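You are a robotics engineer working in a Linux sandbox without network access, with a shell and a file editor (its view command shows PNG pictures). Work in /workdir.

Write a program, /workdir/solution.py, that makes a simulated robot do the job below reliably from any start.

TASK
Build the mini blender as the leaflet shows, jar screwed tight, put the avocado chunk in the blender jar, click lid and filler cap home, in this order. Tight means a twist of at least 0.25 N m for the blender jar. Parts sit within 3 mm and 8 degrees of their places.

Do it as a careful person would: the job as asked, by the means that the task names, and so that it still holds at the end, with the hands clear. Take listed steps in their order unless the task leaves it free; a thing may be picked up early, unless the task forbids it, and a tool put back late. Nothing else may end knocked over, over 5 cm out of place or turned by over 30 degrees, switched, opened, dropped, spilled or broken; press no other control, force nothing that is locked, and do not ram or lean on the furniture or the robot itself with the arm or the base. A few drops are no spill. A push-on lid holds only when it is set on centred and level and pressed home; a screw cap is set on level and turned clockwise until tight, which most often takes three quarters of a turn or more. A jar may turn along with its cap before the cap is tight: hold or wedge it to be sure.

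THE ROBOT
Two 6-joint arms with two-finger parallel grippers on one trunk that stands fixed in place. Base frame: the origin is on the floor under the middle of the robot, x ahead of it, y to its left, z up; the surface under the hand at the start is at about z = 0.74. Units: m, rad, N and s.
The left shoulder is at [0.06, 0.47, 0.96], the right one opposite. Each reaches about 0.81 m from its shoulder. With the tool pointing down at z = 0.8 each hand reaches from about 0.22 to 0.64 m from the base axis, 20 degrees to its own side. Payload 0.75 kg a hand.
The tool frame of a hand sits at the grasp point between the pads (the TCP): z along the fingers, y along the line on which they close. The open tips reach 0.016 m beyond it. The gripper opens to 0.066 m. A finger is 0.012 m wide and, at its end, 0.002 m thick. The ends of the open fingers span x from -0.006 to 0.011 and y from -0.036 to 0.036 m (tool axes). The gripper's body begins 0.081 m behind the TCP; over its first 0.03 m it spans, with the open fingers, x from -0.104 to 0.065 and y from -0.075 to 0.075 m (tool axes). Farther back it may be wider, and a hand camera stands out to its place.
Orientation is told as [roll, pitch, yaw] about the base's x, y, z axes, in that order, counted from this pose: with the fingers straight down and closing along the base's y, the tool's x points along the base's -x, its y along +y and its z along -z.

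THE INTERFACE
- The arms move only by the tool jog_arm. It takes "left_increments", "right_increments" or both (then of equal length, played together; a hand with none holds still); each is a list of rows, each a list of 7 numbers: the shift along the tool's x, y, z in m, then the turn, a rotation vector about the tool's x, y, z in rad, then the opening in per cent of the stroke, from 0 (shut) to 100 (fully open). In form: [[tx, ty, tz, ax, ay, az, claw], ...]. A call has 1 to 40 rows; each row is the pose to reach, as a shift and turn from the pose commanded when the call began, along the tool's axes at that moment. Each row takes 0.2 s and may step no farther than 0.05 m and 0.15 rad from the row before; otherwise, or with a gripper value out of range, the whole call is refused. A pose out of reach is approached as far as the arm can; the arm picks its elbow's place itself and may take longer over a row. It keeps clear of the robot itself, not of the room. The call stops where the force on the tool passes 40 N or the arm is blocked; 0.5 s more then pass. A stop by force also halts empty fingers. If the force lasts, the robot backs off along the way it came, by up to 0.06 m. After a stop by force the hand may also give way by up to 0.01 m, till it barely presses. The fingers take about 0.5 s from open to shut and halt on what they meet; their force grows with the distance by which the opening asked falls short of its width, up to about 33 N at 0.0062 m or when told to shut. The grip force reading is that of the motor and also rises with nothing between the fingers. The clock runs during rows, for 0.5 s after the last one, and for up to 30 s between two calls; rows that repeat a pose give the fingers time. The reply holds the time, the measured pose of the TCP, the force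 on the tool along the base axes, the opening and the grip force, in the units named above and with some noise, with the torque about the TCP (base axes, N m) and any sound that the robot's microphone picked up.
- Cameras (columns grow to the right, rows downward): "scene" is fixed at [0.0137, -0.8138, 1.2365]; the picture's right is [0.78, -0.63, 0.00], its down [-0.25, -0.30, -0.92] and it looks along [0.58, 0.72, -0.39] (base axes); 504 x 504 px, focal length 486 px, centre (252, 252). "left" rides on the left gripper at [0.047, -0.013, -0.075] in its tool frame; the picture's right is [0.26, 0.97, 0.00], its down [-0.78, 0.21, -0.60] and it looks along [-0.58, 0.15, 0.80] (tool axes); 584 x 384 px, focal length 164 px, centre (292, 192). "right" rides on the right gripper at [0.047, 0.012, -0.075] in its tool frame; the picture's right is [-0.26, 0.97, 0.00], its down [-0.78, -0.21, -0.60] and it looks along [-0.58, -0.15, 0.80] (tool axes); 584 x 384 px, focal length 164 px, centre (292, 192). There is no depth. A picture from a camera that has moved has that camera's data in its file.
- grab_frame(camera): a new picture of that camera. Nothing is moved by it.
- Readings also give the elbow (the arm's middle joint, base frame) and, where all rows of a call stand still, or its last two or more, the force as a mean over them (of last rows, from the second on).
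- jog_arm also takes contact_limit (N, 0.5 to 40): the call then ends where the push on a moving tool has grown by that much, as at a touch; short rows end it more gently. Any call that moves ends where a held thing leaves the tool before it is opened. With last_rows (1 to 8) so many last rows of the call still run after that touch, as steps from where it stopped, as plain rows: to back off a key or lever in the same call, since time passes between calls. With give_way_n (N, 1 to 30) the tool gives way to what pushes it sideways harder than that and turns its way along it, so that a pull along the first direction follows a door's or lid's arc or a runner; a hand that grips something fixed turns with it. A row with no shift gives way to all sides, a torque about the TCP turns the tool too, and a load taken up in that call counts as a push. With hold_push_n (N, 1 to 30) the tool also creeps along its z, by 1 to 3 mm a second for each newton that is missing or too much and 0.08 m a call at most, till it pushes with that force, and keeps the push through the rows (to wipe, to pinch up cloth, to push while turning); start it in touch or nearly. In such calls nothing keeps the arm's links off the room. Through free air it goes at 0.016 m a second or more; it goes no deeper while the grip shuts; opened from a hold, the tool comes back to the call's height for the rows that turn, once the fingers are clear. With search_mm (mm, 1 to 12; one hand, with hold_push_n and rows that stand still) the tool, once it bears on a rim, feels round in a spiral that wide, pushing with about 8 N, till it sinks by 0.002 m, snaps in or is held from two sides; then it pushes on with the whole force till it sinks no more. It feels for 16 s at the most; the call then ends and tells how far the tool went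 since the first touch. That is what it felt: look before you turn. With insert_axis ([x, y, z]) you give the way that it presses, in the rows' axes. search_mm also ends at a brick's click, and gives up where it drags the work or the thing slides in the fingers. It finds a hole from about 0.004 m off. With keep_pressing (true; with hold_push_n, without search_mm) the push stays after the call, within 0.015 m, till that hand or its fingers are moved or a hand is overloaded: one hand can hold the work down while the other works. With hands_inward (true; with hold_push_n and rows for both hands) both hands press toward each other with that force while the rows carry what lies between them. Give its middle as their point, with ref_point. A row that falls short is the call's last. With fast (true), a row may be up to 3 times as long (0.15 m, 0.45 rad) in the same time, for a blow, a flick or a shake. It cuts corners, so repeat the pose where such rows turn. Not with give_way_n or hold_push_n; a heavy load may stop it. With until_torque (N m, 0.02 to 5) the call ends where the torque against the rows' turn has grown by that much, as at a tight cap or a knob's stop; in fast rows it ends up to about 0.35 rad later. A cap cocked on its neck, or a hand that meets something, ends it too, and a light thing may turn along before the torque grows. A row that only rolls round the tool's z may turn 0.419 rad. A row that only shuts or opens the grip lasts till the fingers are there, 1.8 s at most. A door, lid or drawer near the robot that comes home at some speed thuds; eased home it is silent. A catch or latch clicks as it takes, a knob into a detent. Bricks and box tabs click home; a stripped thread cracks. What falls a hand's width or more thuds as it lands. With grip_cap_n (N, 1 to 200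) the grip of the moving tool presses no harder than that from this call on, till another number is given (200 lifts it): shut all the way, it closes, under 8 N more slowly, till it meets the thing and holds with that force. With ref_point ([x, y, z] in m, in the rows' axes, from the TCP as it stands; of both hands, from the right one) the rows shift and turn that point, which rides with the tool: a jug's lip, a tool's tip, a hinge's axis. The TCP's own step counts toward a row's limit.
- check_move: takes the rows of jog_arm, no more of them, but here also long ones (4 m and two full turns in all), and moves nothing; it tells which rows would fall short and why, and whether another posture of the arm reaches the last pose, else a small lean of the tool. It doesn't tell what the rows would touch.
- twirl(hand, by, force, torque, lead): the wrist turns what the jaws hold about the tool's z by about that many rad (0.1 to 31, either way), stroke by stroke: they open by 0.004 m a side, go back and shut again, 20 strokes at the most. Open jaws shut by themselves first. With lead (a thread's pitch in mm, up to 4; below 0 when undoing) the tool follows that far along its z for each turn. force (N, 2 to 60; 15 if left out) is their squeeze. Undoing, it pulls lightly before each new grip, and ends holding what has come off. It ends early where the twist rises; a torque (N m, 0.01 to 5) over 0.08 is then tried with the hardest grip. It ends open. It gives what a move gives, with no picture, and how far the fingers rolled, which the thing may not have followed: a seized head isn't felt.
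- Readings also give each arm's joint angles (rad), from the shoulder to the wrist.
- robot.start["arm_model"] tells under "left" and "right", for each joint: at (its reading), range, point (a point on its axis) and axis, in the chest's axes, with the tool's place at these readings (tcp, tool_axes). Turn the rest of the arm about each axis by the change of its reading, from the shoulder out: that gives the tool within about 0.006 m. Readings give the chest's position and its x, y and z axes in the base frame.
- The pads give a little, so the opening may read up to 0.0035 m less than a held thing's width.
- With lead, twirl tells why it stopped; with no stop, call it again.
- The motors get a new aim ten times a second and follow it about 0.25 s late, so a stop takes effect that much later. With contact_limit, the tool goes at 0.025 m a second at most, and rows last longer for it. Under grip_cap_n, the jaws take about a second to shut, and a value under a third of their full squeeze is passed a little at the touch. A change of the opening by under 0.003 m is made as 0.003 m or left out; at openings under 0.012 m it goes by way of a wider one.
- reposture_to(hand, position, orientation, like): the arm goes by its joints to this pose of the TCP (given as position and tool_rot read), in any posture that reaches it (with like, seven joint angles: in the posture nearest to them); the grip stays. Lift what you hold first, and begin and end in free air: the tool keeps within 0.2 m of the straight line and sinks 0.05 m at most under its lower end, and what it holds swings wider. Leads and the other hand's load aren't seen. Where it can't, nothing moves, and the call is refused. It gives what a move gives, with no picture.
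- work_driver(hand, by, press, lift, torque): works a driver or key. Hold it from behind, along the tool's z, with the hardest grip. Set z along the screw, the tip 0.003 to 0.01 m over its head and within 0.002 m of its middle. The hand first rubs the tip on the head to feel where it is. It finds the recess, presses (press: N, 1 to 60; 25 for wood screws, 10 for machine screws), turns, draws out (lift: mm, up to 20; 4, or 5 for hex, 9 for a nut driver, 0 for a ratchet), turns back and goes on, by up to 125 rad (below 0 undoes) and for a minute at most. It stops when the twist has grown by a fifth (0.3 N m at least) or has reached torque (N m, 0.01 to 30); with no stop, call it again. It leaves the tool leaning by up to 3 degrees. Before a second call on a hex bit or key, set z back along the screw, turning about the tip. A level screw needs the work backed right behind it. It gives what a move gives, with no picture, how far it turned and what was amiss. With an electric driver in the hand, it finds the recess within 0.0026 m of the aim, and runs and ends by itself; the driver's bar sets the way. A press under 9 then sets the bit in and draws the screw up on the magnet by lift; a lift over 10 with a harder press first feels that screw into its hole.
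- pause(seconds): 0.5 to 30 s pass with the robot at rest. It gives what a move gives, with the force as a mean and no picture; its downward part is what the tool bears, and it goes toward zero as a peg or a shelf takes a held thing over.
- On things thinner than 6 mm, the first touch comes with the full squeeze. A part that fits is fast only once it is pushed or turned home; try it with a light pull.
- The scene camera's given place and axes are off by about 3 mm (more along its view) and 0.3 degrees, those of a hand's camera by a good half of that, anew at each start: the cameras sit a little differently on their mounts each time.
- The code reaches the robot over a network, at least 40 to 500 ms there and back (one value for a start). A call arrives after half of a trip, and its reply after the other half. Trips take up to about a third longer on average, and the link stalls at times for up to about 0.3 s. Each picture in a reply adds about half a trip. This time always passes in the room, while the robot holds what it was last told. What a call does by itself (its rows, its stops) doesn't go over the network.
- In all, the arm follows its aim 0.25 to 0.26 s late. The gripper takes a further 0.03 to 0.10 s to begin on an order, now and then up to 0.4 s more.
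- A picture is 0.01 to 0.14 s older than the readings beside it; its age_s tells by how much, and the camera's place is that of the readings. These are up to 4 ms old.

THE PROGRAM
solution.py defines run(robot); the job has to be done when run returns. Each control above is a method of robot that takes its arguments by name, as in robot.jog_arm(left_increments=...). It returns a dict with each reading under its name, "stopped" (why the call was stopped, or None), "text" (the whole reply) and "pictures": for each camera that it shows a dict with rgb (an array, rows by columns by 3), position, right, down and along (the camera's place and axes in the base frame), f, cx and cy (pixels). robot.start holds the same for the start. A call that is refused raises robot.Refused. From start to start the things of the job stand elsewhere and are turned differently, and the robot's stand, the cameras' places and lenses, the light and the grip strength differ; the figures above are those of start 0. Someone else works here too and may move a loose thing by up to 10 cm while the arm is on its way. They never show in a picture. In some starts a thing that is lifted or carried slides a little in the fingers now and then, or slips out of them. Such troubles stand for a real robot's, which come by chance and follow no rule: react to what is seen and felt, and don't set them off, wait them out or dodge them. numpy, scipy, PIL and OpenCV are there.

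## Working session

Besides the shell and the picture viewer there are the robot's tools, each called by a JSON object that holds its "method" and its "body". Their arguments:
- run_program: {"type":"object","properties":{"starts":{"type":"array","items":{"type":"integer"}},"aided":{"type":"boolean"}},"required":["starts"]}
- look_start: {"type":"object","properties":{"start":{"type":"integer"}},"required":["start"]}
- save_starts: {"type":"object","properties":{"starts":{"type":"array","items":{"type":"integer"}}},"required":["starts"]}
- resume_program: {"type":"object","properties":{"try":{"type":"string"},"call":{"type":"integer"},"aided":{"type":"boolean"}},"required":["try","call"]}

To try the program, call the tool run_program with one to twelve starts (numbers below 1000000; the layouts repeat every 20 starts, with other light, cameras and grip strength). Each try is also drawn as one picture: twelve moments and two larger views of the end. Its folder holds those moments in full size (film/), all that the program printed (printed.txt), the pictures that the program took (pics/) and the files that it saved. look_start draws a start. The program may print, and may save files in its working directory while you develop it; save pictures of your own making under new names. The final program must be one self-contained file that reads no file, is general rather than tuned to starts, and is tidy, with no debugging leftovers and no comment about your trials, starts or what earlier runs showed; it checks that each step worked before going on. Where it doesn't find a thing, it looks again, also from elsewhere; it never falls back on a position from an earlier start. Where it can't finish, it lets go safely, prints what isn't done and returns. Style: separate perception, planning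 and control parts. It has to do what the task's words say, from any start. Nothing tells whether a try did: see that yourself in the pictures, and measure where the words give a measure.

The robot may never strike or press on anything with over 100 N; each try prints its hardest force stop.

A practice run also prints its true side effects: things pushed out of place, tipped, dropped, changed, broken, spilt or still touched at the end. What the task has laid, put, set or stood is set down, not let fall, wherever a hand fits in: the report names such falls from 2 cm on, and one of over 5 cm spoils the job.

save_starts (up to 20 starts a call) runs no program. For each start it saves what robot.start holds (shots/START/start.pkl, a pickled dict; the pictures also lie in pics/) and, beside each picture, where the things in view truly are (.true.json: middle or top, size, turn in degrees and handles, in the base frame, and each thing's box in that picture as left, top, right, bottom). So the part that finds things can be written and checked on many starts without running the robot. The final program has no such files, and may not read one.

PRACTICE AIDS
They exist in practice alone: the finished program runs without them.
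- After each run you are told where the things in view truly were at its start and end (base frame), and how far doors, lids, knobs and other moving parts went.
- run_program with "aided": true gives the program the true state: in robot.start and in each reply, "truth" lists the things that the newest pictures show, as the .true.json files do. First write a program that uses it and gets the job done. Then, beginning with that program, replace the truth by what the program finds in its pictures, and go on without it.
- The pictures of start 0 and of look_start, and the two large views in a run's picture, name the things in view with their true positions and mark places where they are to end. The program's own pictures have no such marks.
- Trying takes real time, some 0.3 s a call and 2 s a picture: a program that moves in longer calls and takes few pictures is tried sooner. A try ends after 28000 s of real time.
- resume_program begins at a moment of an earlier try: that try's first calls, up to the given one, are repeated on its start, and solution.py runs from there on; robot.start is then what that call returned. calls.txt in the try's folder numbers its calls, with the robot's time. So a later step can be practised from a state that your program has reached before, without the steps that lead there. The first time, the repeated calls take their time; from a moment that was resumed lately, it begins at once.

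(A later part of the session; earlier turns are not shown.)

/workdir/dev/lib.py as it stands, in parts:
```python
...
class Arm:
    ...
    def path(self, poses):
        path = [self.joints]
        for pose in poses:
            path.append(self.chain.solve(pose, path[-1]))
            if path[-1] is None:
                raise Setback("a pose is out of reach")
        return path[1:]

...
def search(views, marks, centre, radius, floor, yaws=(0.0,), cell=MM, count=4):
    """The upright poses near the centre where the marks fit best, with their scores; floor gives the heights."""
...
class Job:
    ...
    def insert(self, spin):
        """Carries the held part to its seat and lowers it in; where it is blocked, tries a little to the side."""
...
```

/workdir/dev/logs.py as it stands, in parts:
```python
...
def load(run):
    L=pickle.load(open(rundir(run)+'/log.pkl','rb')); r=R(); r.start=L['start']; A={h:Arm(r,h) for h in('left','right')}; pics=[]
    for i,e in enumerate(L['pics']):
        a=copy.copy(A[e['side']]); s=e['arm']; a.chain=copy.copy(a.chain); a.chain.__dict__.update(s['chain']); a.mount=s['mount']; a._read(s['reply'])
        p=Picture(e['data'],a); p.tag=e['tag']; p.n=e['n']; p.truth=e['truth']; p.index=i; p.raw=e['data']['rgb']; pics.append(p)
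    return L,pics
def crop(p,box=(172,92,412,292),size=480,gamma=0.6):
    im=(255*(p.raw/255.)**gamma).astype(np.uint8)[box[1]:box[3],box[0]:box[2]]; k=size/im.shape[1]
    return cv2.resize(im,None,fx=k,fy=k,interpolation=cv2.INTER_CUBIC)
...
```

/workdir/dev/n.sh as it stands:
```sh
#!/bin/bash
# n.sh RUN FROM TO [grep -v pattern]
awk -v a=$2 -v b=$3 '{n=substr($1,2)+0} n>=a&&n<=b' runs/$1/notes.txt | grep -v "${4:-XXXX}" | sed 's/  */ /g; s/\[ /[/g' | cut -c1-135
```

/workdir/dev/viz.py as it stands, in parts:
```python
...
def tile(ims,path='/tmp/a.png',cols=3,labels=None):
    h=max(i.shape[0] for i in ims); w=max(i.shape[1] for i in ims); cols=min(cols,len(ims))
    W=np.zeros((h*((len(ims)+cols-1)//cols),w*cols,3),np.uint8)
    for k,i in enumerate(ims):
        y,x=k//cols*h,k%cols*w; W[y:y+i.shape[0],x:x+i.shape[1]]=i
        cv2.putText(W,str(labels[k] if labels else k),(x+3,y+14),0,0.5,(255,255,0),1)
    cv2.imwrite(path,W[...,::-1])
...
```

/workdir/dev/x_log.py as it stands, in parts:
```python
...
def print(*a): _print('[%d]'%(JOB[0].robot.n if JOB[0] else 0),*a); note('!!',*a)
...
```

```bash
cd /workdir; dev/n.sh 048_start77 86 130 "cand #[0-9]* [^d]" | cut -c1-150 | head -12; echo; dev/n.sh 048_start75 470 700 "cand #\|sift\|FIND" | cut -c1-150 | head -48; python3 - <<'EOF'
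import sys; sys.path.insert(0,'/workdir/dev')
from logs import *
L,pics=load('048_start77'); ps=[p for p in pics if p.n>89][:3]; print(ps[0].truth['drive coupling'])
ims=[crop(p,(142,62,442,302),500) for p in ps]; lab=['77 %d'%p.index for p in ps]
L,pics=load('048_start75'); ps=[p for p in pics if p.n>554]
for p in ps[3:5]+ps[6:7]: ims.append(crop(p,(112,32,472,320),500)); lab.append('75 %d'%p.index)
tile(ims,cols=3,labels=lab)
EOF
```

```text
[88] !! DROP drive coupling row 10 z 114 from base 112
[88] stopped: INJECTED
[88] heard: thud
[89] !! Fit the drive coupling: it slipped out of the fingers.
[92] FIND drive coupling
[100] cand #22 drive coupling 0.13 0.12 0.11 err [-44.8 38.3 -0. ] tilt 0/0
[100] sift #22 drive coupling 
[107] cand #25 drive coupling 0.51 0.13 err [44.8 212.3 -4. ] tilt 0/0
[107] sift #25 drive coupling L178/0.56 L0/0.52 err [43.6 210.5 10.3] tilt 178/0
[113] cand #28 drive coupling 0.37 0.28 0.26 err [47. 213.9 -4.4] tilt 0/0
[113] sift #28 drive coupling L173/0.39 err [45.3 213. 10.7] tilt 173/0
[121] cand #31 drive coupling 0.13 err [-47.1 35.4 0. ] tilt 0/0

[473] stack #72 jar collar 0.67 0.46 [-0.1 0.7 -0.4] on [0.6 -0.7 72. ] err [0.6 -0.4 0.7] 1 tilt 0/0
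[473] plan right tilt 5 roll 4 room 12 [15.]
[476] see #73 blender jar 0.82 [0.1 0.6 -0.1] err [-0.8 3. 0.2] 0 tilt 1/0
[488] glide [-0.1 -0.5 -0.1] F2 w24.0
[492] pinched #75 0.57 [3.4 -4.3 12.8 1.8 1.8 1.1] err [-1.8 -1.8 7. ] 1 tilt 2/2
[492] !! Fit the blender jar: it slid in the fingers.
[501] glide [1.9 -0.7 7.3] F10 w2.3
[529] plan right tilt 5 roll 16 room 12 [30.]
[532] stack #82 jar collar 0.72 0.56 [-0.2 0.1 -0.8] on [-0.1 0.3 71.8] err [-0.3 0.8 -0.3] 3 tilt 0/0
[532] plan right tilt 5 roll 16 room 12 [30.]
[535] see #83 blender jar 0.78 [0.8 -0.3 -0.2] err [-0.5 2. 0.1] 0 tilt 0/0
[547] glide [-0.5 -0.6 -0.5] F1 w24.4
[551] pinched #85 0.61 [0.4 2. 0.9 -1.3 -0.3 1.9] err [-0.5 3. -0.2] 0 tilt 1/2
[553] stopped: stopped in row 8 (right hand): the held thing left the tool; the commanded pose is now the measured one
[554] !! Fit the blender jar: it slipped out of the fingers.
[578] setting right FallenPart t0>0 L85>85 [516.3 -198.6 772.8]
[581] see #92 blender jar 0.60 [0.4 0.5 -0.5] err [-2. 2.9] tilt 85/85
[601] glide [-0.8 -0.2 0.2] F2 w66.0
[616] glide [-0.2 -0.4 -0.2] F2 w57.4
[641] setting right FallenPart t20>20 L86>86 [536.1 -224.3 774. ]
[645] see #100 blender jar 0.56 [-0.3 -0. -1.4] err [-2.8 -1.2] tilt 86/85
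[664] glide [-2.5 -1. -1.2] F1 w66.0
[677] MOVED jar lid [0.42, -0.281, 0.756] -> [0.42, -0.279, 0.761] yaw -90.0 -90.0 tilt 11
[677] glide [1.6 1.6 0.6] F2 w57.4
[678] MOVED jar lid [0.42, -0.279, 0.761] -> [0.42, -0.277, 0.767] yaw -90.0 -89.0 tilt 24
[679] MOVED jar lid [0.42, -0.277, 0.767] -> [0.417, -0.284, 0.755] yaw -89.0 -91.0 tilt 0
{'name': 'drive coupling', 'centre': [0.371, 0.085, 0.751], 'size': [0.028, 0.027, 0.014], 'yaw': -93.0, 'tilt': 0, 'foot_top_z': [0.744, 0.758]}
```

View /tmp/a.png

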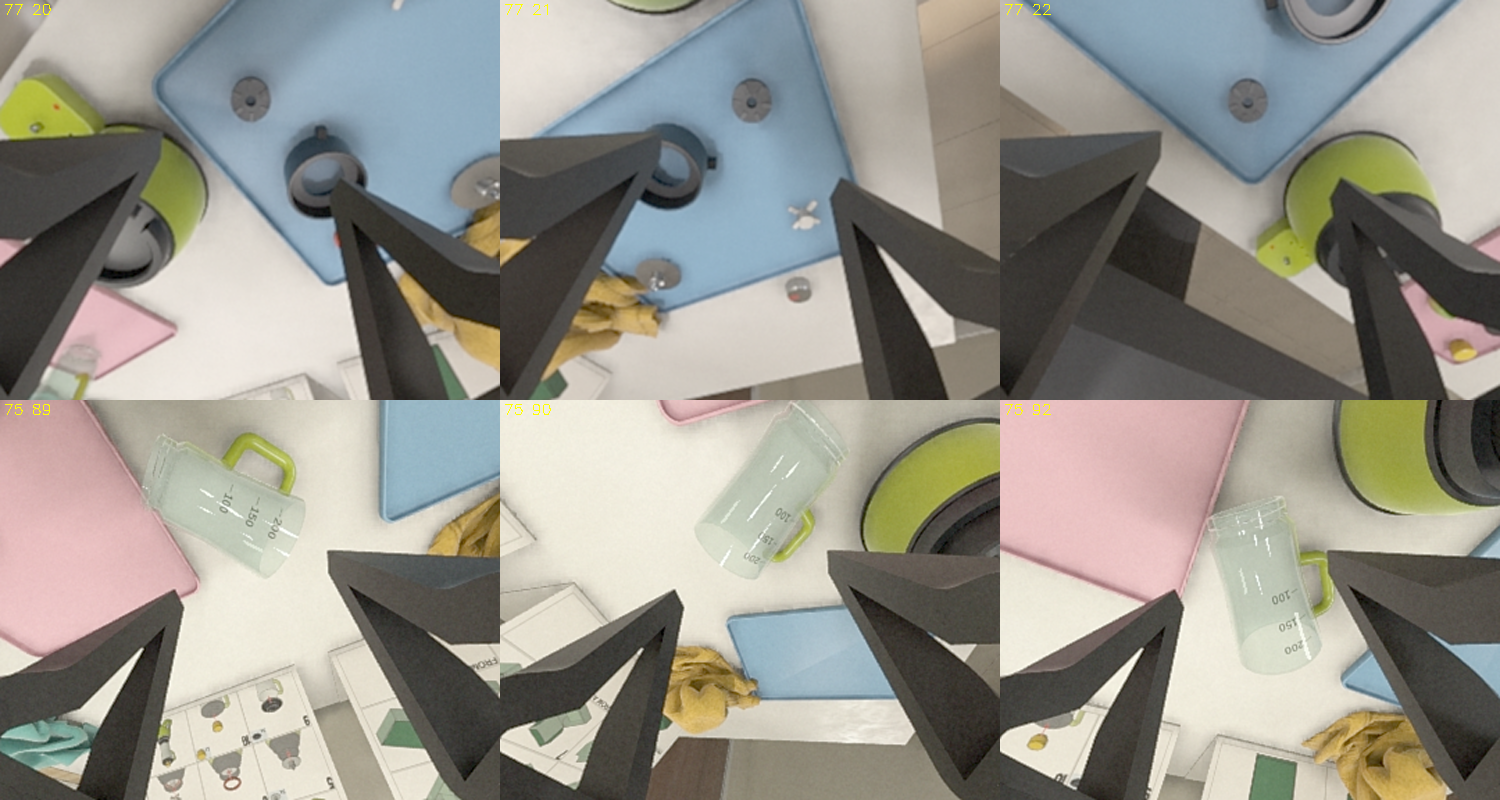

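```bash
cd /workdir && dev/n.sh 048_start77 92 101 | cut -c1-120; grep "setting" runs/048_start75/notes.txt | head -8; grep -n "^KNOB\b\|^COUPLING\|^CAP" -A8 src/d_models.py | grep -o "([0-9.]*, [0-9.]*), 0\.[0-9]*"; echo; grep -h "cand" runs/04[1-8]*/notes.txt | python3 -c "
import sys,re,collections
D=collections.defaultdict(lambda:([],[]))
for l in sys.stdin:
    m=re.search(r'cand #\d+ ([a-z ]+) (\d\.\d+).* err \[\s*(-?[\d.]+)\s+(-?[\d.]+).*tilt \d+/(\d+)',l)
    if m and int(m.group(5))<5: D[m.group(1)][int(abs(float(m.group(3)))+abs(float(m.group(4)))>15)].append(float(m.group(2)))
import numpy as np
for k,(a,b) in D.items(): print(k,'true',len(a),np.percentile(a,[0,2,10,50]).round(2),'false',len(b),np.sort(b)[::-1][:6])
"
```

```text
[92] FIND drive coupling
[100] cand #22 jar collar 0.79 0.16 0.15 err [0.8 -0.6 -0.8] 0 tilt 1/0
[100] cand #22 sealing ring 0.08 err [-169.4 73.5 0. ] tilt 0/0
[100] cand #22 spindle plate 0.31 0.17 0.13 err [-200.3 -146.5 0.2] tilt 0/0
[100] cand #22 speed knob 0.60 err [-45.3 -213.7 2.9] -19 tilt 0/0
[100] cand #22 beater 0.72 err [-0.5 -0.7 0.6] 0 tilt 0/0
[100] cand #22 drive coupling 0.13 0.12 0.11 err [-44.8 38.3 -0. ] tilt 0/0
[100] sift #22 drive coupling 
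[578] setting right FallenPart t0>0 L85>85 [ 516.3 -198.6  772.8]
[641] setting right FallenPart t20>20 L86>86 [ 536.1 -224.3  774. ]
[702] setting right FallenPart t20>20 L86>86 [ 535.7 -225.4  774.5]
[763] setting right FallenPart t20>20 L87>87 [ 535.7 -225.3  774.6]
[824] setting right FallenPart t20>20 L86>86 [ 535.5 -225.9  774.2]
[885] setting right FallenPart t20>20 L86>86 [ 535.9 -224.8  774. ]
[948] setting right FallenPart t20>20 L86>86 [ 536.2 -224.1  773.7]
[1011] setting right FallenPart t20>20 L87>87 [ 535.9 -225.   774.5]
(14, 14), 0.68
(15, 16.5), 0.56
(15, 20), 0.68

blender base true 50 [0.62 0.63 0.66 0.72] false 0 []
blender jar true 65 [0.54 0.56 0.58 0.69] false 59 [0.24 0.19 0.17 0.17 0.16 0.16]
jar lid true 153 [0.29 0.36 0.81 0.89] false 91 [0.5  0.32 0.3  0.29 0.29 0.28]
filler cap true 130 [0.61 0.78 0.91 0.97] false 64 [0.78 0.4  0.35 0.34 0.33 0.33]
avocado chunk true 133 [0.08 0.5  0.59 0.64] false 48 [0.29 0.28 0.18 0.16 0.15 0.15]
jar collar true 107 [0.18 0.33 0.7  0.77] false 11 [0.33 0.28 0.27 0.26 0.25 0.24]
sealing ring true 117 [0.51 0.52 0.8  1.  ] false 47 [0.2  0.19 0.19 0.19 0.18 0.18]
drive coupling true 64 [0.88 0.91 0.95 0.98] false 47 [0.51 0.51 0.38 0.37 0.31 0.3 ]
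spindle plate true 80 [0.82 0.84 0.87 0.93] false 154 [0.52 0.52 0.51 0.5  0.49 0.48]
speed knob true 80 [0.34 0.58 0.81 0.88] false 18 [0.7  0.7  0.7  0.68 0.63 0.6 ]
beater true 85 [0.41 0.49 0.56 0.69] false 50 [0.39 0.38 0.36 0.36 0.34 0.34]
```

```bash
cd /workdir; ls; wc -l src/*.py; cat src/g_job.py
```

```text
backup
dev
pics
runs
shots
solution.py
src
start0
   200 src/a_geometry.py
   232 src/b_control.py
   520 src/c_vision.py
   129 src/d_models.py
   285 src/e_scene.py
   427 src/f_plan.py
   578 src/g_job.py
  2371 total


# ======================================================================================
# The job
# ======================================================================================

# Offsets from a tray's middle (y away from the robot's middle), rolls and tilts (degrees) of the first looks.
SURVEY = [((0.04, 0, 0.19), 0, 0), ((0.07, 0.05, 0.16), 50, 15), ((-0.02, -0.1, 0.2), -60, 0),
          ((-0.08, 0, 0.16), 100, 0), ((0.07, 0, 0.16), -110, 10), ((-0.1, 0.03, 0.2), 0, 30),
          ((-0.05, 0.08, 0.16), 150, 0)]
BLUE_THINGS = [COLLAR, RING, COUPLING, PLATE, KNOB, BEATER]
PINK_THINGS = [JAR, LID, CAP, AVOCADO]
SEEN = 0.3  # the share of its outline that has to show for a thing to count as seen
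ATTEMPTS = 5
TIGHT = 0.5  # N m
GLASS_SHIFT = 1.0 * MM  # the jar in the hand is this much nearer to the camera's side than it looks
# Shifts to try on a seat, outward from the arm and across.
PROBES = np.array([(0, 0), (0, 0), (1.8, 0), (-1.8, 0), (0, 1.8), (0, -1.8), (2.2, 2.2), (2.2, -2.2), (-2.2, 2.2),
                   (-2.2, -2.2), (0, 0)]) * MM


class Hold:
    """A thing in a hand, with its pose in the tool's axes."""

    def __init__(self, arm, part, pose):
        self.arm, self.part, self.origin = arm, part, pose
        self.grip = part.settled(inverse(arm.pose) @ pose)
        self.memorise(arm.look())
        arm.load = part.load

    @property
    def pose(self):
        return self.arm.pose @ self.grip

    @property
    def has_slid(self):
        return np.abs(self.slide) @ (1 / MM, 0.7 / DEG) > 2.6

    def memorise(self, picture):
        self.imprint, self.first, self.slide = Imprint(picture, self.part.model.opaque, self.grip), self.grip, np.zeros(2)

    def measure(self):
        """Takes the thing's pose in the hand from its outline; it has to hang before a plain background."""
        picture = self.arm.look()
        grip, support, sink = measure_pinched(self.part.model, self.grip, self.part.pinch, picture)
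        if support > SEEN:
            self.grip = frame((GLASS_SHIFT, 0, 0)) @ grip
        self.memorise(picture)
        if support > SEEN and sink:
            raise Setback("it slid in the fingers")

    def look(self, touched=False):
        """Takes a picture, follows any slide of the thing in the fingers, and leaves the thing out of the picture."""
        picture = self.arm.look()
        self.slide, motion = measure_slide(self.imprint, picture, self.part.pinch, self.slide,
                                           0.004 if touched else 0.01)
        if self.part.model is not JAR:
            self.grip = motion @ self.first
        for solid in self.part.model.opaque:
            picture.hide(carry(inverse(self.arm.mount) @ self.grip, solid.corners()))
        return picture


class Job:
    """Carries out the steps, checks each, and tries again where one fails."""

    def __init__(self, robot):
        self.robot = robot
        self.arms = [Arm(robot, side) for side in ("left", "right")]
        self.bench = Bench([])
        self.busy = None  # the arm that is not parked
        self.hold = None
        self.wanted = None  # the loose thing that the present step is after

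    # ---- getting about

    def passing_heights(self, arm, poses):
        """An empty hand gives the things a wide berth; what is carried stays low."""
        if self.hold is None:
            return passing_heights(self.bench, poses, hand_points(arm.width), 0.08) + 15 * MM
        points = np.vstack([hand_points(arm.width), carry(self.hold.grip, self.hold.part.model.corners)])
        return passing_heights(self.bench, poses, points, 0.025)

    def nearest_arm(self, point):
        return min(self.arms, key=lambda arm: distance(arm, point))

    def park(self, arm):
        self.go(arm, frame(arm.chain.shoulder + (0.27, 0, 0.12), FINGERS_DOWN), 0.95)
        self.busy = None

    def go(self, arm, target, height=0.0):
        if self.busy not in (None, arm):
            self.park(self.busy)
        self.busy = arm
        poses = arm.arc(target, 8 * MM)
        heights = self.passing_heights(arm, poses)
        steep = np.argmax(heights > heights[0] + 15 * MM)
        if self.hold and steep and np.linalg.norm(twist_between(arm.pose, poses[steep - 1])[:2]) > 0.03:
            low = heights[:steep].max()
            arm.travel(arm.aloft(raised(poses[steep - 1], low - poses[steep - 1][2, 3])), low)
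            heights = heights[steep:]
        arm.travel(target, max(height, heights.max()))

    def rise(self, arm, height):
        arm.move(arm.aloft(raised(arm.pose, height)), 8 * MM)

    # ---- finding things

    def survey(self):
        """Looks at both trays from several sides, calibrates the arms by them, and notes where things seem to be."""
        trays = find_trays(View(self.robot.start["pictures"]["scene"]))
        pictures = []
        for arm in self.arms:
            arm.anchor()
            pictures.append(arm.look())
        self.park(self.arms[1])
        for arm, tray, side in zip(self.arms, trays, (1, -1)):
            for offset, roll, tilt in SURVEY:
                pose = outstretched(arm, tray[:3, 3] + np.multiply(offset, (1, side, 1)), side * roll * DEG, tilt * DEG)
                if pose is not None:
                    arm.swing(pose)
                    pictures.append(arm.look())
            self.park(arm)
        for reaches in ((40, 30, 20, 12, 8), (20, 12, 8, 6, 4, 2.5), NARROW):
            trays, support = calibrate(self.arms, pictures, trays, reaches)
        if support < TRAYS[0].sure:
            raise Setback("the trays do not show where they should")
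        self.bench = Bench(trays)
        blue, pink = (tray[:3, 3] for tray in trays)
        for centre, models in (((blue + pink) / 2, [BASE]), (pink, PINK_THINGS), (blue, BLUE_THINGS)):
            self.take_stock(models, pictures, centre, 0.25)
        self.bench.lost = {BASE, JAR} - set(self.bench.loose)
        for model in list(self.bench.lost):
            self.find(model)

    def take_stock(self, models, pictures, centre, radius):
        """Notes where those of the things are that clearly show near the centre."""
        near = [picture for picture in pictures if np.linalg.norm(picture.pose[:2, 3] - centre[:2]) < 0.25]
        for model in models:
            for pose, support in candidates(self.bench, model, near, centre, radius)[:1]:
                if support > model.sure:
                    self.bench.loose[model] = pose
                    self.bench.lost.discard(model)

    def look_over(self, point, height, rolls):
        """Pictures from at least that height above the point, as far as they are within reach."""
        arm = self.hold.arm if self.hold else self.nearest_arm(point)
        if self.hold is None:
            arm.open_wide()
        pictures = []
        for roll in rolls:
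            pose = outstretched(arm, np.r_[point[:2], TABLE_Z + height], roll * DEG)
            if pose is not None:
                pose = outstretched(arm, np.r_[point[:2], max(pose[2, 3], *self.passing_heights(arm, [pose]))],
                                    roll * DEG)
            if pose is not None:
                self.go(arm, pose)
                pictures.append(self.hold.look() if self.hold else arm.look())
        return pictures

    def find(self, model):
        """Looks for a thing, first where it was last believed to be, then ever farther from there."""
        bench = self.bench
        blue, pink = (tray[:3, 3] for tray in bench.trays)
        last = model.middle(bench.loose.pop(model, frame(pink if model in PINK_THINGS else blue)))
        bench.lost.add(model)
        spots = [np.array([x, y, TABLE_Z]) for x in blue[0] + np.array([-0.1, 0.07])
                 for y in np.arange(pink[1] - 0.15, blue[1] + 0.25, 0.15)]
        for spot in [last] + sorted(spots, key=lambda spot: np.linalg.norm(spot - last)):
            pictures = self.look_over(spot, 0.14, (0, 100, -100))
            neighbours = [other for other, pose in bench.loose.items()
                          if other is not BASE and not has_fallen(pose) and np.linalg.norm((pose[:3, 3] - spot)[:2]) < 0.22]
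            self.take_stock(neighbours, pictures, spot, 0.12)
            poses = [pose for pose, _ in sift(model, guesses(bench, model, pictures, spot, 0.15), pictures)]
            for _ in range(2):
                if poses and model in bench.lost:
                    poses = self.confirm(model, poses, pictures)
            if model not in bench.lost:
                return
        raise Setback(f"the {model.name} is not to be found")

    def confirm(self, model, poses, pictures):
        """Looks closely at the first of some likely poses, notes the thing if it is there, and gives those elsewhere."""
        spot = model.middle(poses[0])
        here = [np.linalg.norm((model.middle(pose) - spot)[:2]) < model.radius for pose in poses]
        pictures = self.look_over(spot, 0.1, (-50, 50, 150)) or pictures
        near = [pose for pose, own in zip(poses, here) if own] + guesses(self.bench, model, pictures, spot, 0.02)
        for pose, support in sift(model, near, pictures)[:1]:
            if support > model.sure_at(pose):
                self.bench.loose[model] = pose
                self.bench.lost.discard(model)
        return [pose for pose, own in zip(poses, here) if not own]

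    def locate(self, model):
        if model not in self.bench.loose or model in self.bench.lost:
            self.find(model)

    def approach(self, model, plan, hover=22 * MM):
        """Goes above a grasp and looks; plans anew until the thing is seen where the plan has it."""
        self.wanted = model
        for _ in range(4):
            self.locate(model)
            arm, hand, *rest = plan()
            believed = self.bench.loose[model]
            arm.open_wide()
            self.go(arm, arm.aloft(raised(hand, max(35 * MM, hover + headroom(model, believed, hand)))))
            pose, support = measure(model, believed, [arm.look()], reaches=NARROW if has_fallen(believed) else WIDE)
            if support < model.sure_at(pose):
                self.bench.lost.add(model)
                continue
            self.bench.loose[model] = pose
            change = twist_between(believed, pose)
            if np.linalg.norm(change[:3]) < 6 * MM and abs(change[5]) < 15 * DEG:
                return (arm, pose @ inverse(believed) @ hand, *rest)
        raise Setback(f"the {model.name} is not where it seems to be")

    def watch(self, host, picture, slack=0.0):
        """Brings the poses of the base and of a thing on it up to date, if they differ by more than the slack.

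        Tells whether they show.
        """
        base, pose, support, _ = measure_stack(self.bench, host, [picture], reaches=(8, 5, 3, 2, 1.5))
        if support > SEEN and np.linalg.norm(base[:2, 3] - self.bench.loose[BASE][:2, 3]) >= slack:
            self.bench.loose[BASE], self.bench.sitting[host] = base, pose
        return support > SEEN

    def sight_seat(self, arm, host, lookout, slack=0.0):
        """Measures a host on the base from a lookout, which is a function of where the base is."""
        for _ in range(3):
            planned = lookout()
            self.go(arm, planned)
            if not self.watch(host, self.hold.look() if self.hold else arm.look(), slack):
                self.find(BASE)
            elif np.linalg.norm(lookout()[:3, 3] - planned[:3, 3]) < 9 * MM:
                return
        raise Setback(f"the {host.name} does not show")

    # ---- handling things

    def draw_base(self):
        """Slides the base, held by its housing, to where both arms can work on it from above."""
        place = work_place(self.arms, self.bench)
        if place is None:
            return

        def plan():
            arm, tilt = plan_drag(self.arms, self.bench, place)
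            return arm, housing_grasp(self.bench.loose[BASE], tilt)

        arm, hand = self.approach(BASE, plan, -5 * MM)
        place = work_place(self.arms, self.bench)
        if place is None:
            return
        arm.glide(hand, 0.028)
        arm.set_fingers(0.0)
        if abs(arm.width - 54 * MM) > 5 * MM:
            arm.set_fingers(STROKE)
            raise Setback("the fingers missed the base")
        grip = inverse(arm.pose) @ self.bench.loose[BASE]
        arm.haul(place @ inverse(grip))
        arm.rest()
        self.bench.loose[BASE] = self.bench.standing(arm.pose @ grip)
        arm.set_fingers(STROKE)
        self.rise(arm, 0.07)
        if not self.watch(BASE, arm.look()):
            self.find(BASE)

    def take(self, arm, part, hand):
        pose = self.bench.loose[part.model]
        arm.set_fingers(part.opening)
        if arm.glide(frame(part.run_in * pose[:3, 2]) @ hand, headroom(part.model, pose, hand) + 8 * MM) > 4 * MM:
            raise Setback("something is in the fingers' way")
        if part.run_in:
            arm.move(hand, 4 * MM, free=False)
        arm.set_fingers(part.closing, part.squeeze)
        if not part.load[0] < arm.width < part.width + part.slack:
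            arm.set_fingers(part.opening)
            raise Setback("the fingers did not take it cleanly")
        self.hold = Hold(arm, part, self.bench.loose.pop(part.model))
        self.rise(arm, 0.03)
        if part is JAR_PART:
            self.hold.measure()

    def let_go(self):
        """Opens the fingers, draws them clear of the thing, and gives its pose."""
        arm, part, pose = self.hold.arm, self.hold.part, self.hold.pose
        self.hold = arm.load = None
        arm.rest()
        arm.set_fingers(part.release)
        self.rise(arm, headroom(part.model, pose, arm.pose) + 8 * MM)
        return pose

    def set_down(self, pose):
        hold = self.hold
        hand = pose @ inverse(hold.grip)
        self.go(hold.arm, hold.arm.aloft(raised(hand, 0.03)))
        hold.arm.lower(hand, 15 * MM)
        self.bench.loose[hold.part.model] = self.let_go()

    def rearrange(self, part):
        """Sets a thing down where there is room round it; a fallen one is turned toward upright on the way."""
        arm, hand, kind, place = self.approach(part.model, lambda: plan_setting(self.arms, self.bench, part))
        self.take(arm, kind, hand)
        self.set_down(place)
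        self.bench.lost.add(part.model)

    def planned(self, part, plan):
        """The plan for a thing, which is rearranged until it allows one."""
        for _ in range(7):
            self.locate(part.model)
            try:
                return plan()
            except Awkward:
                self.rearrange(part)
        raise Setback("it does not come to lie so that it can be taken")

    def fetch(self, part, plan):
        """Takes a thing as planned; gives the arm and the rest of the plan."""
        arm, hand, *rest = self.approach(part.model, lambda: self.planned(part, plan))
        self.take(arm, part, hand)
        return arm, *rest

    def insert(self, spin):
        """Carries the held part to its seat and lowers it in; where it is blocked, tries a little to the side."""
        hold = self.hold
        arm, part = hold.arm, hold.part

        def target(shift=(0, 0)):
            seat = part.seat_pose(self.bench)
            offset = turn((0, 0, bearing(arm, seat[:3, 3]))) @ (*shift, 0)
            return frame(offset) @ seat @ upright(0, 0, 0, spin) @ inverse(hold.grip)

        aside = target()[:3, 1] * (1, 1, 0) * (0.07 if part.model is LID else 0.0)  # the lid would hide the jar
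        aside *= np.sign(aside @ (arm.chain.shoulder - target()[:3, 3]))

        def lookout():
            return arm.aloft(frame(aside) @ raised(target(), part.entry + 22 * MM))

        self.sight_seat(arm, part.host, lookout, 3 * MM if part.model is JAR else 0.0)
        if part.model is JAR and hold.has_slid:
            raise Setback("it slid in the fingers")
        for count, shift in enumerate(PROBES):
            if count and part.model not in (JAR, LID):
                arm.move(lookout(), 8 * MM)
                self.watch(part.host, hold.look(touched=True))
            arm.lower(target(shift), part.entry + 9 * MM, hold.grip[:3, 3])
            if self.has_entered():
                return
        sunk = hold.pose[2, 3] - hold.slide[0] - part.seat_pose(self.bench)[2, 3] < part.entered
        if not (part.model is JAR and sunk):  # a jar that has sunk in the fingers may have caught its thread
            raise Setback("it does not go in")

    def has_entered(self):
        """Tells whether the held part, borne by something, is in its seat; a push fit is pushed on first."""
        hold = self.hold
        arm, part, clicks = hold.arm, hold.part, hold.arm.clicks
        seat = part.seat_pose(self.bench)
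        hold.look(touched=True)
        height = hold.pose[2, 3] - seat[2, 3]
        if height < -8 * MM:
            raise Setback("its seat is not there")
        if part.model is JAR:
            height -= min(hold.slide[0], 0)
        if part.pad is None or height > part.entered:
            return height < part.entered
        self.press_until_click(arm, clicks, (10, 15, 20, 25, 30))
        arm.press(5)
        if arm.clicks > clicks:
            return True
        hold.look(touched=True)
        return np.linalg.norm(hold.pose[:2, 3] - seat[:2, 3]) < 4 * MM and lean_of(hold.pose) < 10 * DEG

    def press_until_click(self, arm, clicks, forces):
        for force in forces:
            if arm.clicks > clicks:
                break
            arm.press(force)

    def press_home(self, arm, part, clicks):
        """Presses on top of a push fit with the fingertips, and checks by click and height that it is home."""
        opening, top = part.pad
        seat, axes = part.seat_pose(self.bench), arm.pose[:3, :3]
        lower_edge = TIP - (TIP_HALF_WIDTH * np.clip(axes[2, 0] / np.sin(4 * DEG), -1, 1), 0, 0)
        hand = frame(seat[:3, 3] + top * UP - axes @ lower_edge, axes)
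        arm.set_fingers(opening)
        if -3 * MM < arm.lower(hand, 12 * MM) < part.entry + 3 * MM:
            arm.press(20)
            self.press_until_click(arm, clicks, (26, 31, 36, 44, 52))
            arm.press(5)
        arm.rest()
        self.rise(arm, 0.012)
        if arm.clicks == clicks:
            raise Setback("it does not click home")

    def inspect(self, arm, part):
        """Tells from above whether the part lies on its seat."""
        model = part.model
        arm.open_wide()
        picture = arm.look()
        base, pose, _, support = measure_stack(self.bench, model, [picture], (1.5 * MM, MM, 2 * DEG))
        seated = np.linalg.norm(pose[:2, 3] - part.seat[:2]) < 3.5 * MM and lean_of(pose) < 7 * DEG
        shows = gleams(picture, carry(base @ pose, 7 * MM * UP), 20 * MM) if model is PLATE else support > 0.85 * model.sure
        if seated and shows:
            self.bench.loose[BASE], self.bench.fitted[model] = base, upright(*part.seat, yaw_of(pose))
        return seated and shows

    # ---- the steps

    def preview(self, part, plan):
        """Measures a seat with the empty hand from where it will fit the part, whose glass would bend the view."""
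        arm, hand, spin = self.planned(part, plan)
        hand = upright(0, 0, 10 * MM, spin) @ inverse(self.bench.loose[part.model]) @ hand
        arm.open_wide()
        self.sight_seat(arm, part.host, lambda: arm.aloft(part.seat_pose(self.bench) @ hand))

    def fit(self, part):
        """Takes a part to its seat and makes sure that it is home; one that slips out right above it may be, too."""
        model, bench = part.model, self.bench
        plan = partial(plan_fitting, self.arms, bench, part)
        if JAR not in bench.fitted:
            self.draw_base()
        if model is JAR:
            self.preview(part, plan)
        arm, spin = self.fetch(part, plan)
        clicks = arm.clicks
        try:
            self.insert(spin)
        except Slip:
            if np.linalg.norm((self.hold.pose - part.seat_pose(bench))[:2, 3]) > 15 * MM:
                raise
        pose = self.let_go()
        bench.fitted[model] = upright(*part.seat, yaw_of(inverse(bench.loose[BASE]) @ pose))
        try:
            if part.pad is not None:
                self.press_home(arm, part, clicks)
            for _ in range(3):
                self.rise(arm, 0.015)
                if self.inspect(arm, part) or part.pad is not None:
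                    return
            raise Setback("it is not seen on its seat")
        except Setback:
            if arm.clicks == clicks:
                bench.loose[model] = bench.loose[BASE] @ bench.fitted.pop(model)
                raise

    def mouth(self):
        return carry(self.bench.loose[BASE], np.array([0, 0, self.bench.fitted[JAR][2, 3] + JAR.height]))

    def tighten(self):
        """Wedges the fingers into the jar's mouth and turns it clockwise, stroke by stroke, until it is tight."""
        arm = self.nearest_arm(self.mouth())
        tilt = mouth_tilt(arm, self.mouth())

        def wedge(roll, lift=0.0):
            axes = tool_axes(bearing(arm, self.mouth()), tilt) @ turn((0, 0, roll))
            return frame(self.mouth() + lift * UP - axes @ (TIP - 11 * MM * UP), axes)

        self.sight_seat(arm, JAR, lambda: arm.aloft(wedge(-2.5, 28 * MM)))
        arm.set_fingers(52 * MM)
        turned, twist, force = 0.0, 0.0, 9.0
        for _ in range(5):
            roll = -2.5
            arm.swing(arm.aloft(wedge(roll, 24 * MM)))
            if arm.lower(wedge(roll, -10 * MM), 28 * MM) < 0:
                raise Setback("the fingers find no hold in the jar")
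            arm.press(force)
            start = arm.joints[5]
            while roll < 2.3 and twist < TIGHT:
                step = 0.03 if twist > 0.15 else 0.1 if turned + roll > 4.4 else 0.3
                force = min(force + (twist > 0.15), 22)
                lift = arm.pose[2, 3] - wedge(roll)[2, 3]
                path = arm.path([wedge(roll + share * step, lift) for share in (0.33, 0.67, 1, 1)])
                arm.play([arm.bear(joints, -force * UP) for joints in path])
                roll, twist = roll + step, arm.twist
            angle = arm.clockwise * (arm.joints[5] - start)
            turned += angle
            self.bench.fitted[JAR] = self.bench.fitted[JAR] @ upright(0, 0, 0, -angle)
            arm.rest()
            arm.set_fingers(42 * MM)
            self.rise(arm, 0.022)
            arm.set_fingers(52 * MM)
            if twist >= TIGHT:
                self.bench.fitted[JAR][2, 3] = TIGHT_SEAT
                self.watch(JAR, arm.look())
                return
        raise Setback("it does not get tight")

    def dip(self, arm, depth):
        """The hand's pose with the fingertips that deep in the jar's mouth."""
        mouth = self.mouth()
        return hand_pose(mouth, bearing(arm, mouth), mouth_tilt(arm, mouth), depth)

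    def is_filled(self, arm):
        """Tells from above the jar whether the chunk lies in it."""
        arm.open_wide()
        picture = arm.look()
        self.watch(JAR, picture)
        return greenness(disc_colours(picture, self.mouth() - 0.07 * UP, 15 * MM)) > 0.25

    def fill(self):
        """Takes the chunk gently and lets it go as deep in the jar as the fingers fit."""
        bench, part = self.bench, CHUNK_PART
        if AVOCADO in bench.lost:
            arm = self.nearest_arm(self.mouth())
            arm.open_wide()
            self.sight_seat(arm, JAR, lambda: self.dip(arm, -20 * MM))
            if self.is_filled(arm):
                bench.forget(AVOCADO)
                return
        arm, = self.fetch(part, lambda: plan_filling(self.arms, bench, part, self.mouth()))
        self.sight_seat(arm, JAR, lambda: self.dip(arm, -20 * MM))
        width, depth = arm.width, 28 * MM
        try:
            depth -= arm.glide(self.dip(arm, depth), depth + 10 * MM)
        except Slip:
            depth = 0.0
        self.hold = arm.load = None
        while depth > 0 and arm.width > width - 6 * MM:
            arm.set_fingers(width + 6 * MM, part.squeeze)
            arm.set_fingers(width - 10 * MM, part.squeeze)
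            depth -= 7 * MM
            arm.move(self.dip(arm, depth), 6 * MM, free=False)
        arm.move(self.dip(arm, -20 * MM), 6 * MM, free=False)
        if not self.is_filled(arm):
            bench.loose[AVOCADO] = frame(self.mouth() * (1, 1, 0) + TABLE_Z * UP)
            raise Setback("it is not seen in the jar")

    def recover(self):
        """After a setback: sets down what is held where it was taken, and lifts the hand."""
        hold = self.hold
        if hold and hold.arm.load:
            try:
                self.set_down(hold.origin)
            except Setback as trouble:
                print(f"Setting down the {hold.part.model.name}: {trouble}.")
        if self.hold:
            self.bench.loose[hold.part.model] = self.bench.standing(hold.pose)
            self.hold = hold.arm.load = None
            hold.arm.set_fingers(hold.part.release)
        if self.wanted in self.bench.loose:
            self.bench.lost.add(self.wanted)
        if self.busy:
            self.busy.anchor()
            self.rise(self.busy, 0.03)

    def attempt(self, name, step):
        for _ in range(ATTEMPTS):
            try:
                if BASE in self.bench.lost:
                    self.find(BASE)
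                step()
                return True
            except Setback as trouble:
                print(f"{name}: {trouble}.")
            try:
                self.recover()
            except Setback as trouble:
                print(f"{name}, while recovering: {trouble}.")
        return False

    def steps(self):
        def fitting(part):
            return f"Fit the {part.model.name}", lambda: self.fit(part)

        return [("Look over the table", self.survey), *map(fitting, PARTS), fitting(JAR_PART),
                ("Screw the jar tight", self.tighten), ("Put the avocado chunk in", self.fill), *map(fitting, TOP_PARTS)]

    def work(self):
        steps = self.steps()
        while steps and self.attempt(*steps[0]):
            steps.pop(0)
        if self.busy:
            self.attempt("Clear the hands", lambda: self.park(self.busy))
        print("Not done: " + "; ".join(name for name, _ in steps) + "." if steps else "The job is done.")


def run(robot):
    Job(robot).work()
```

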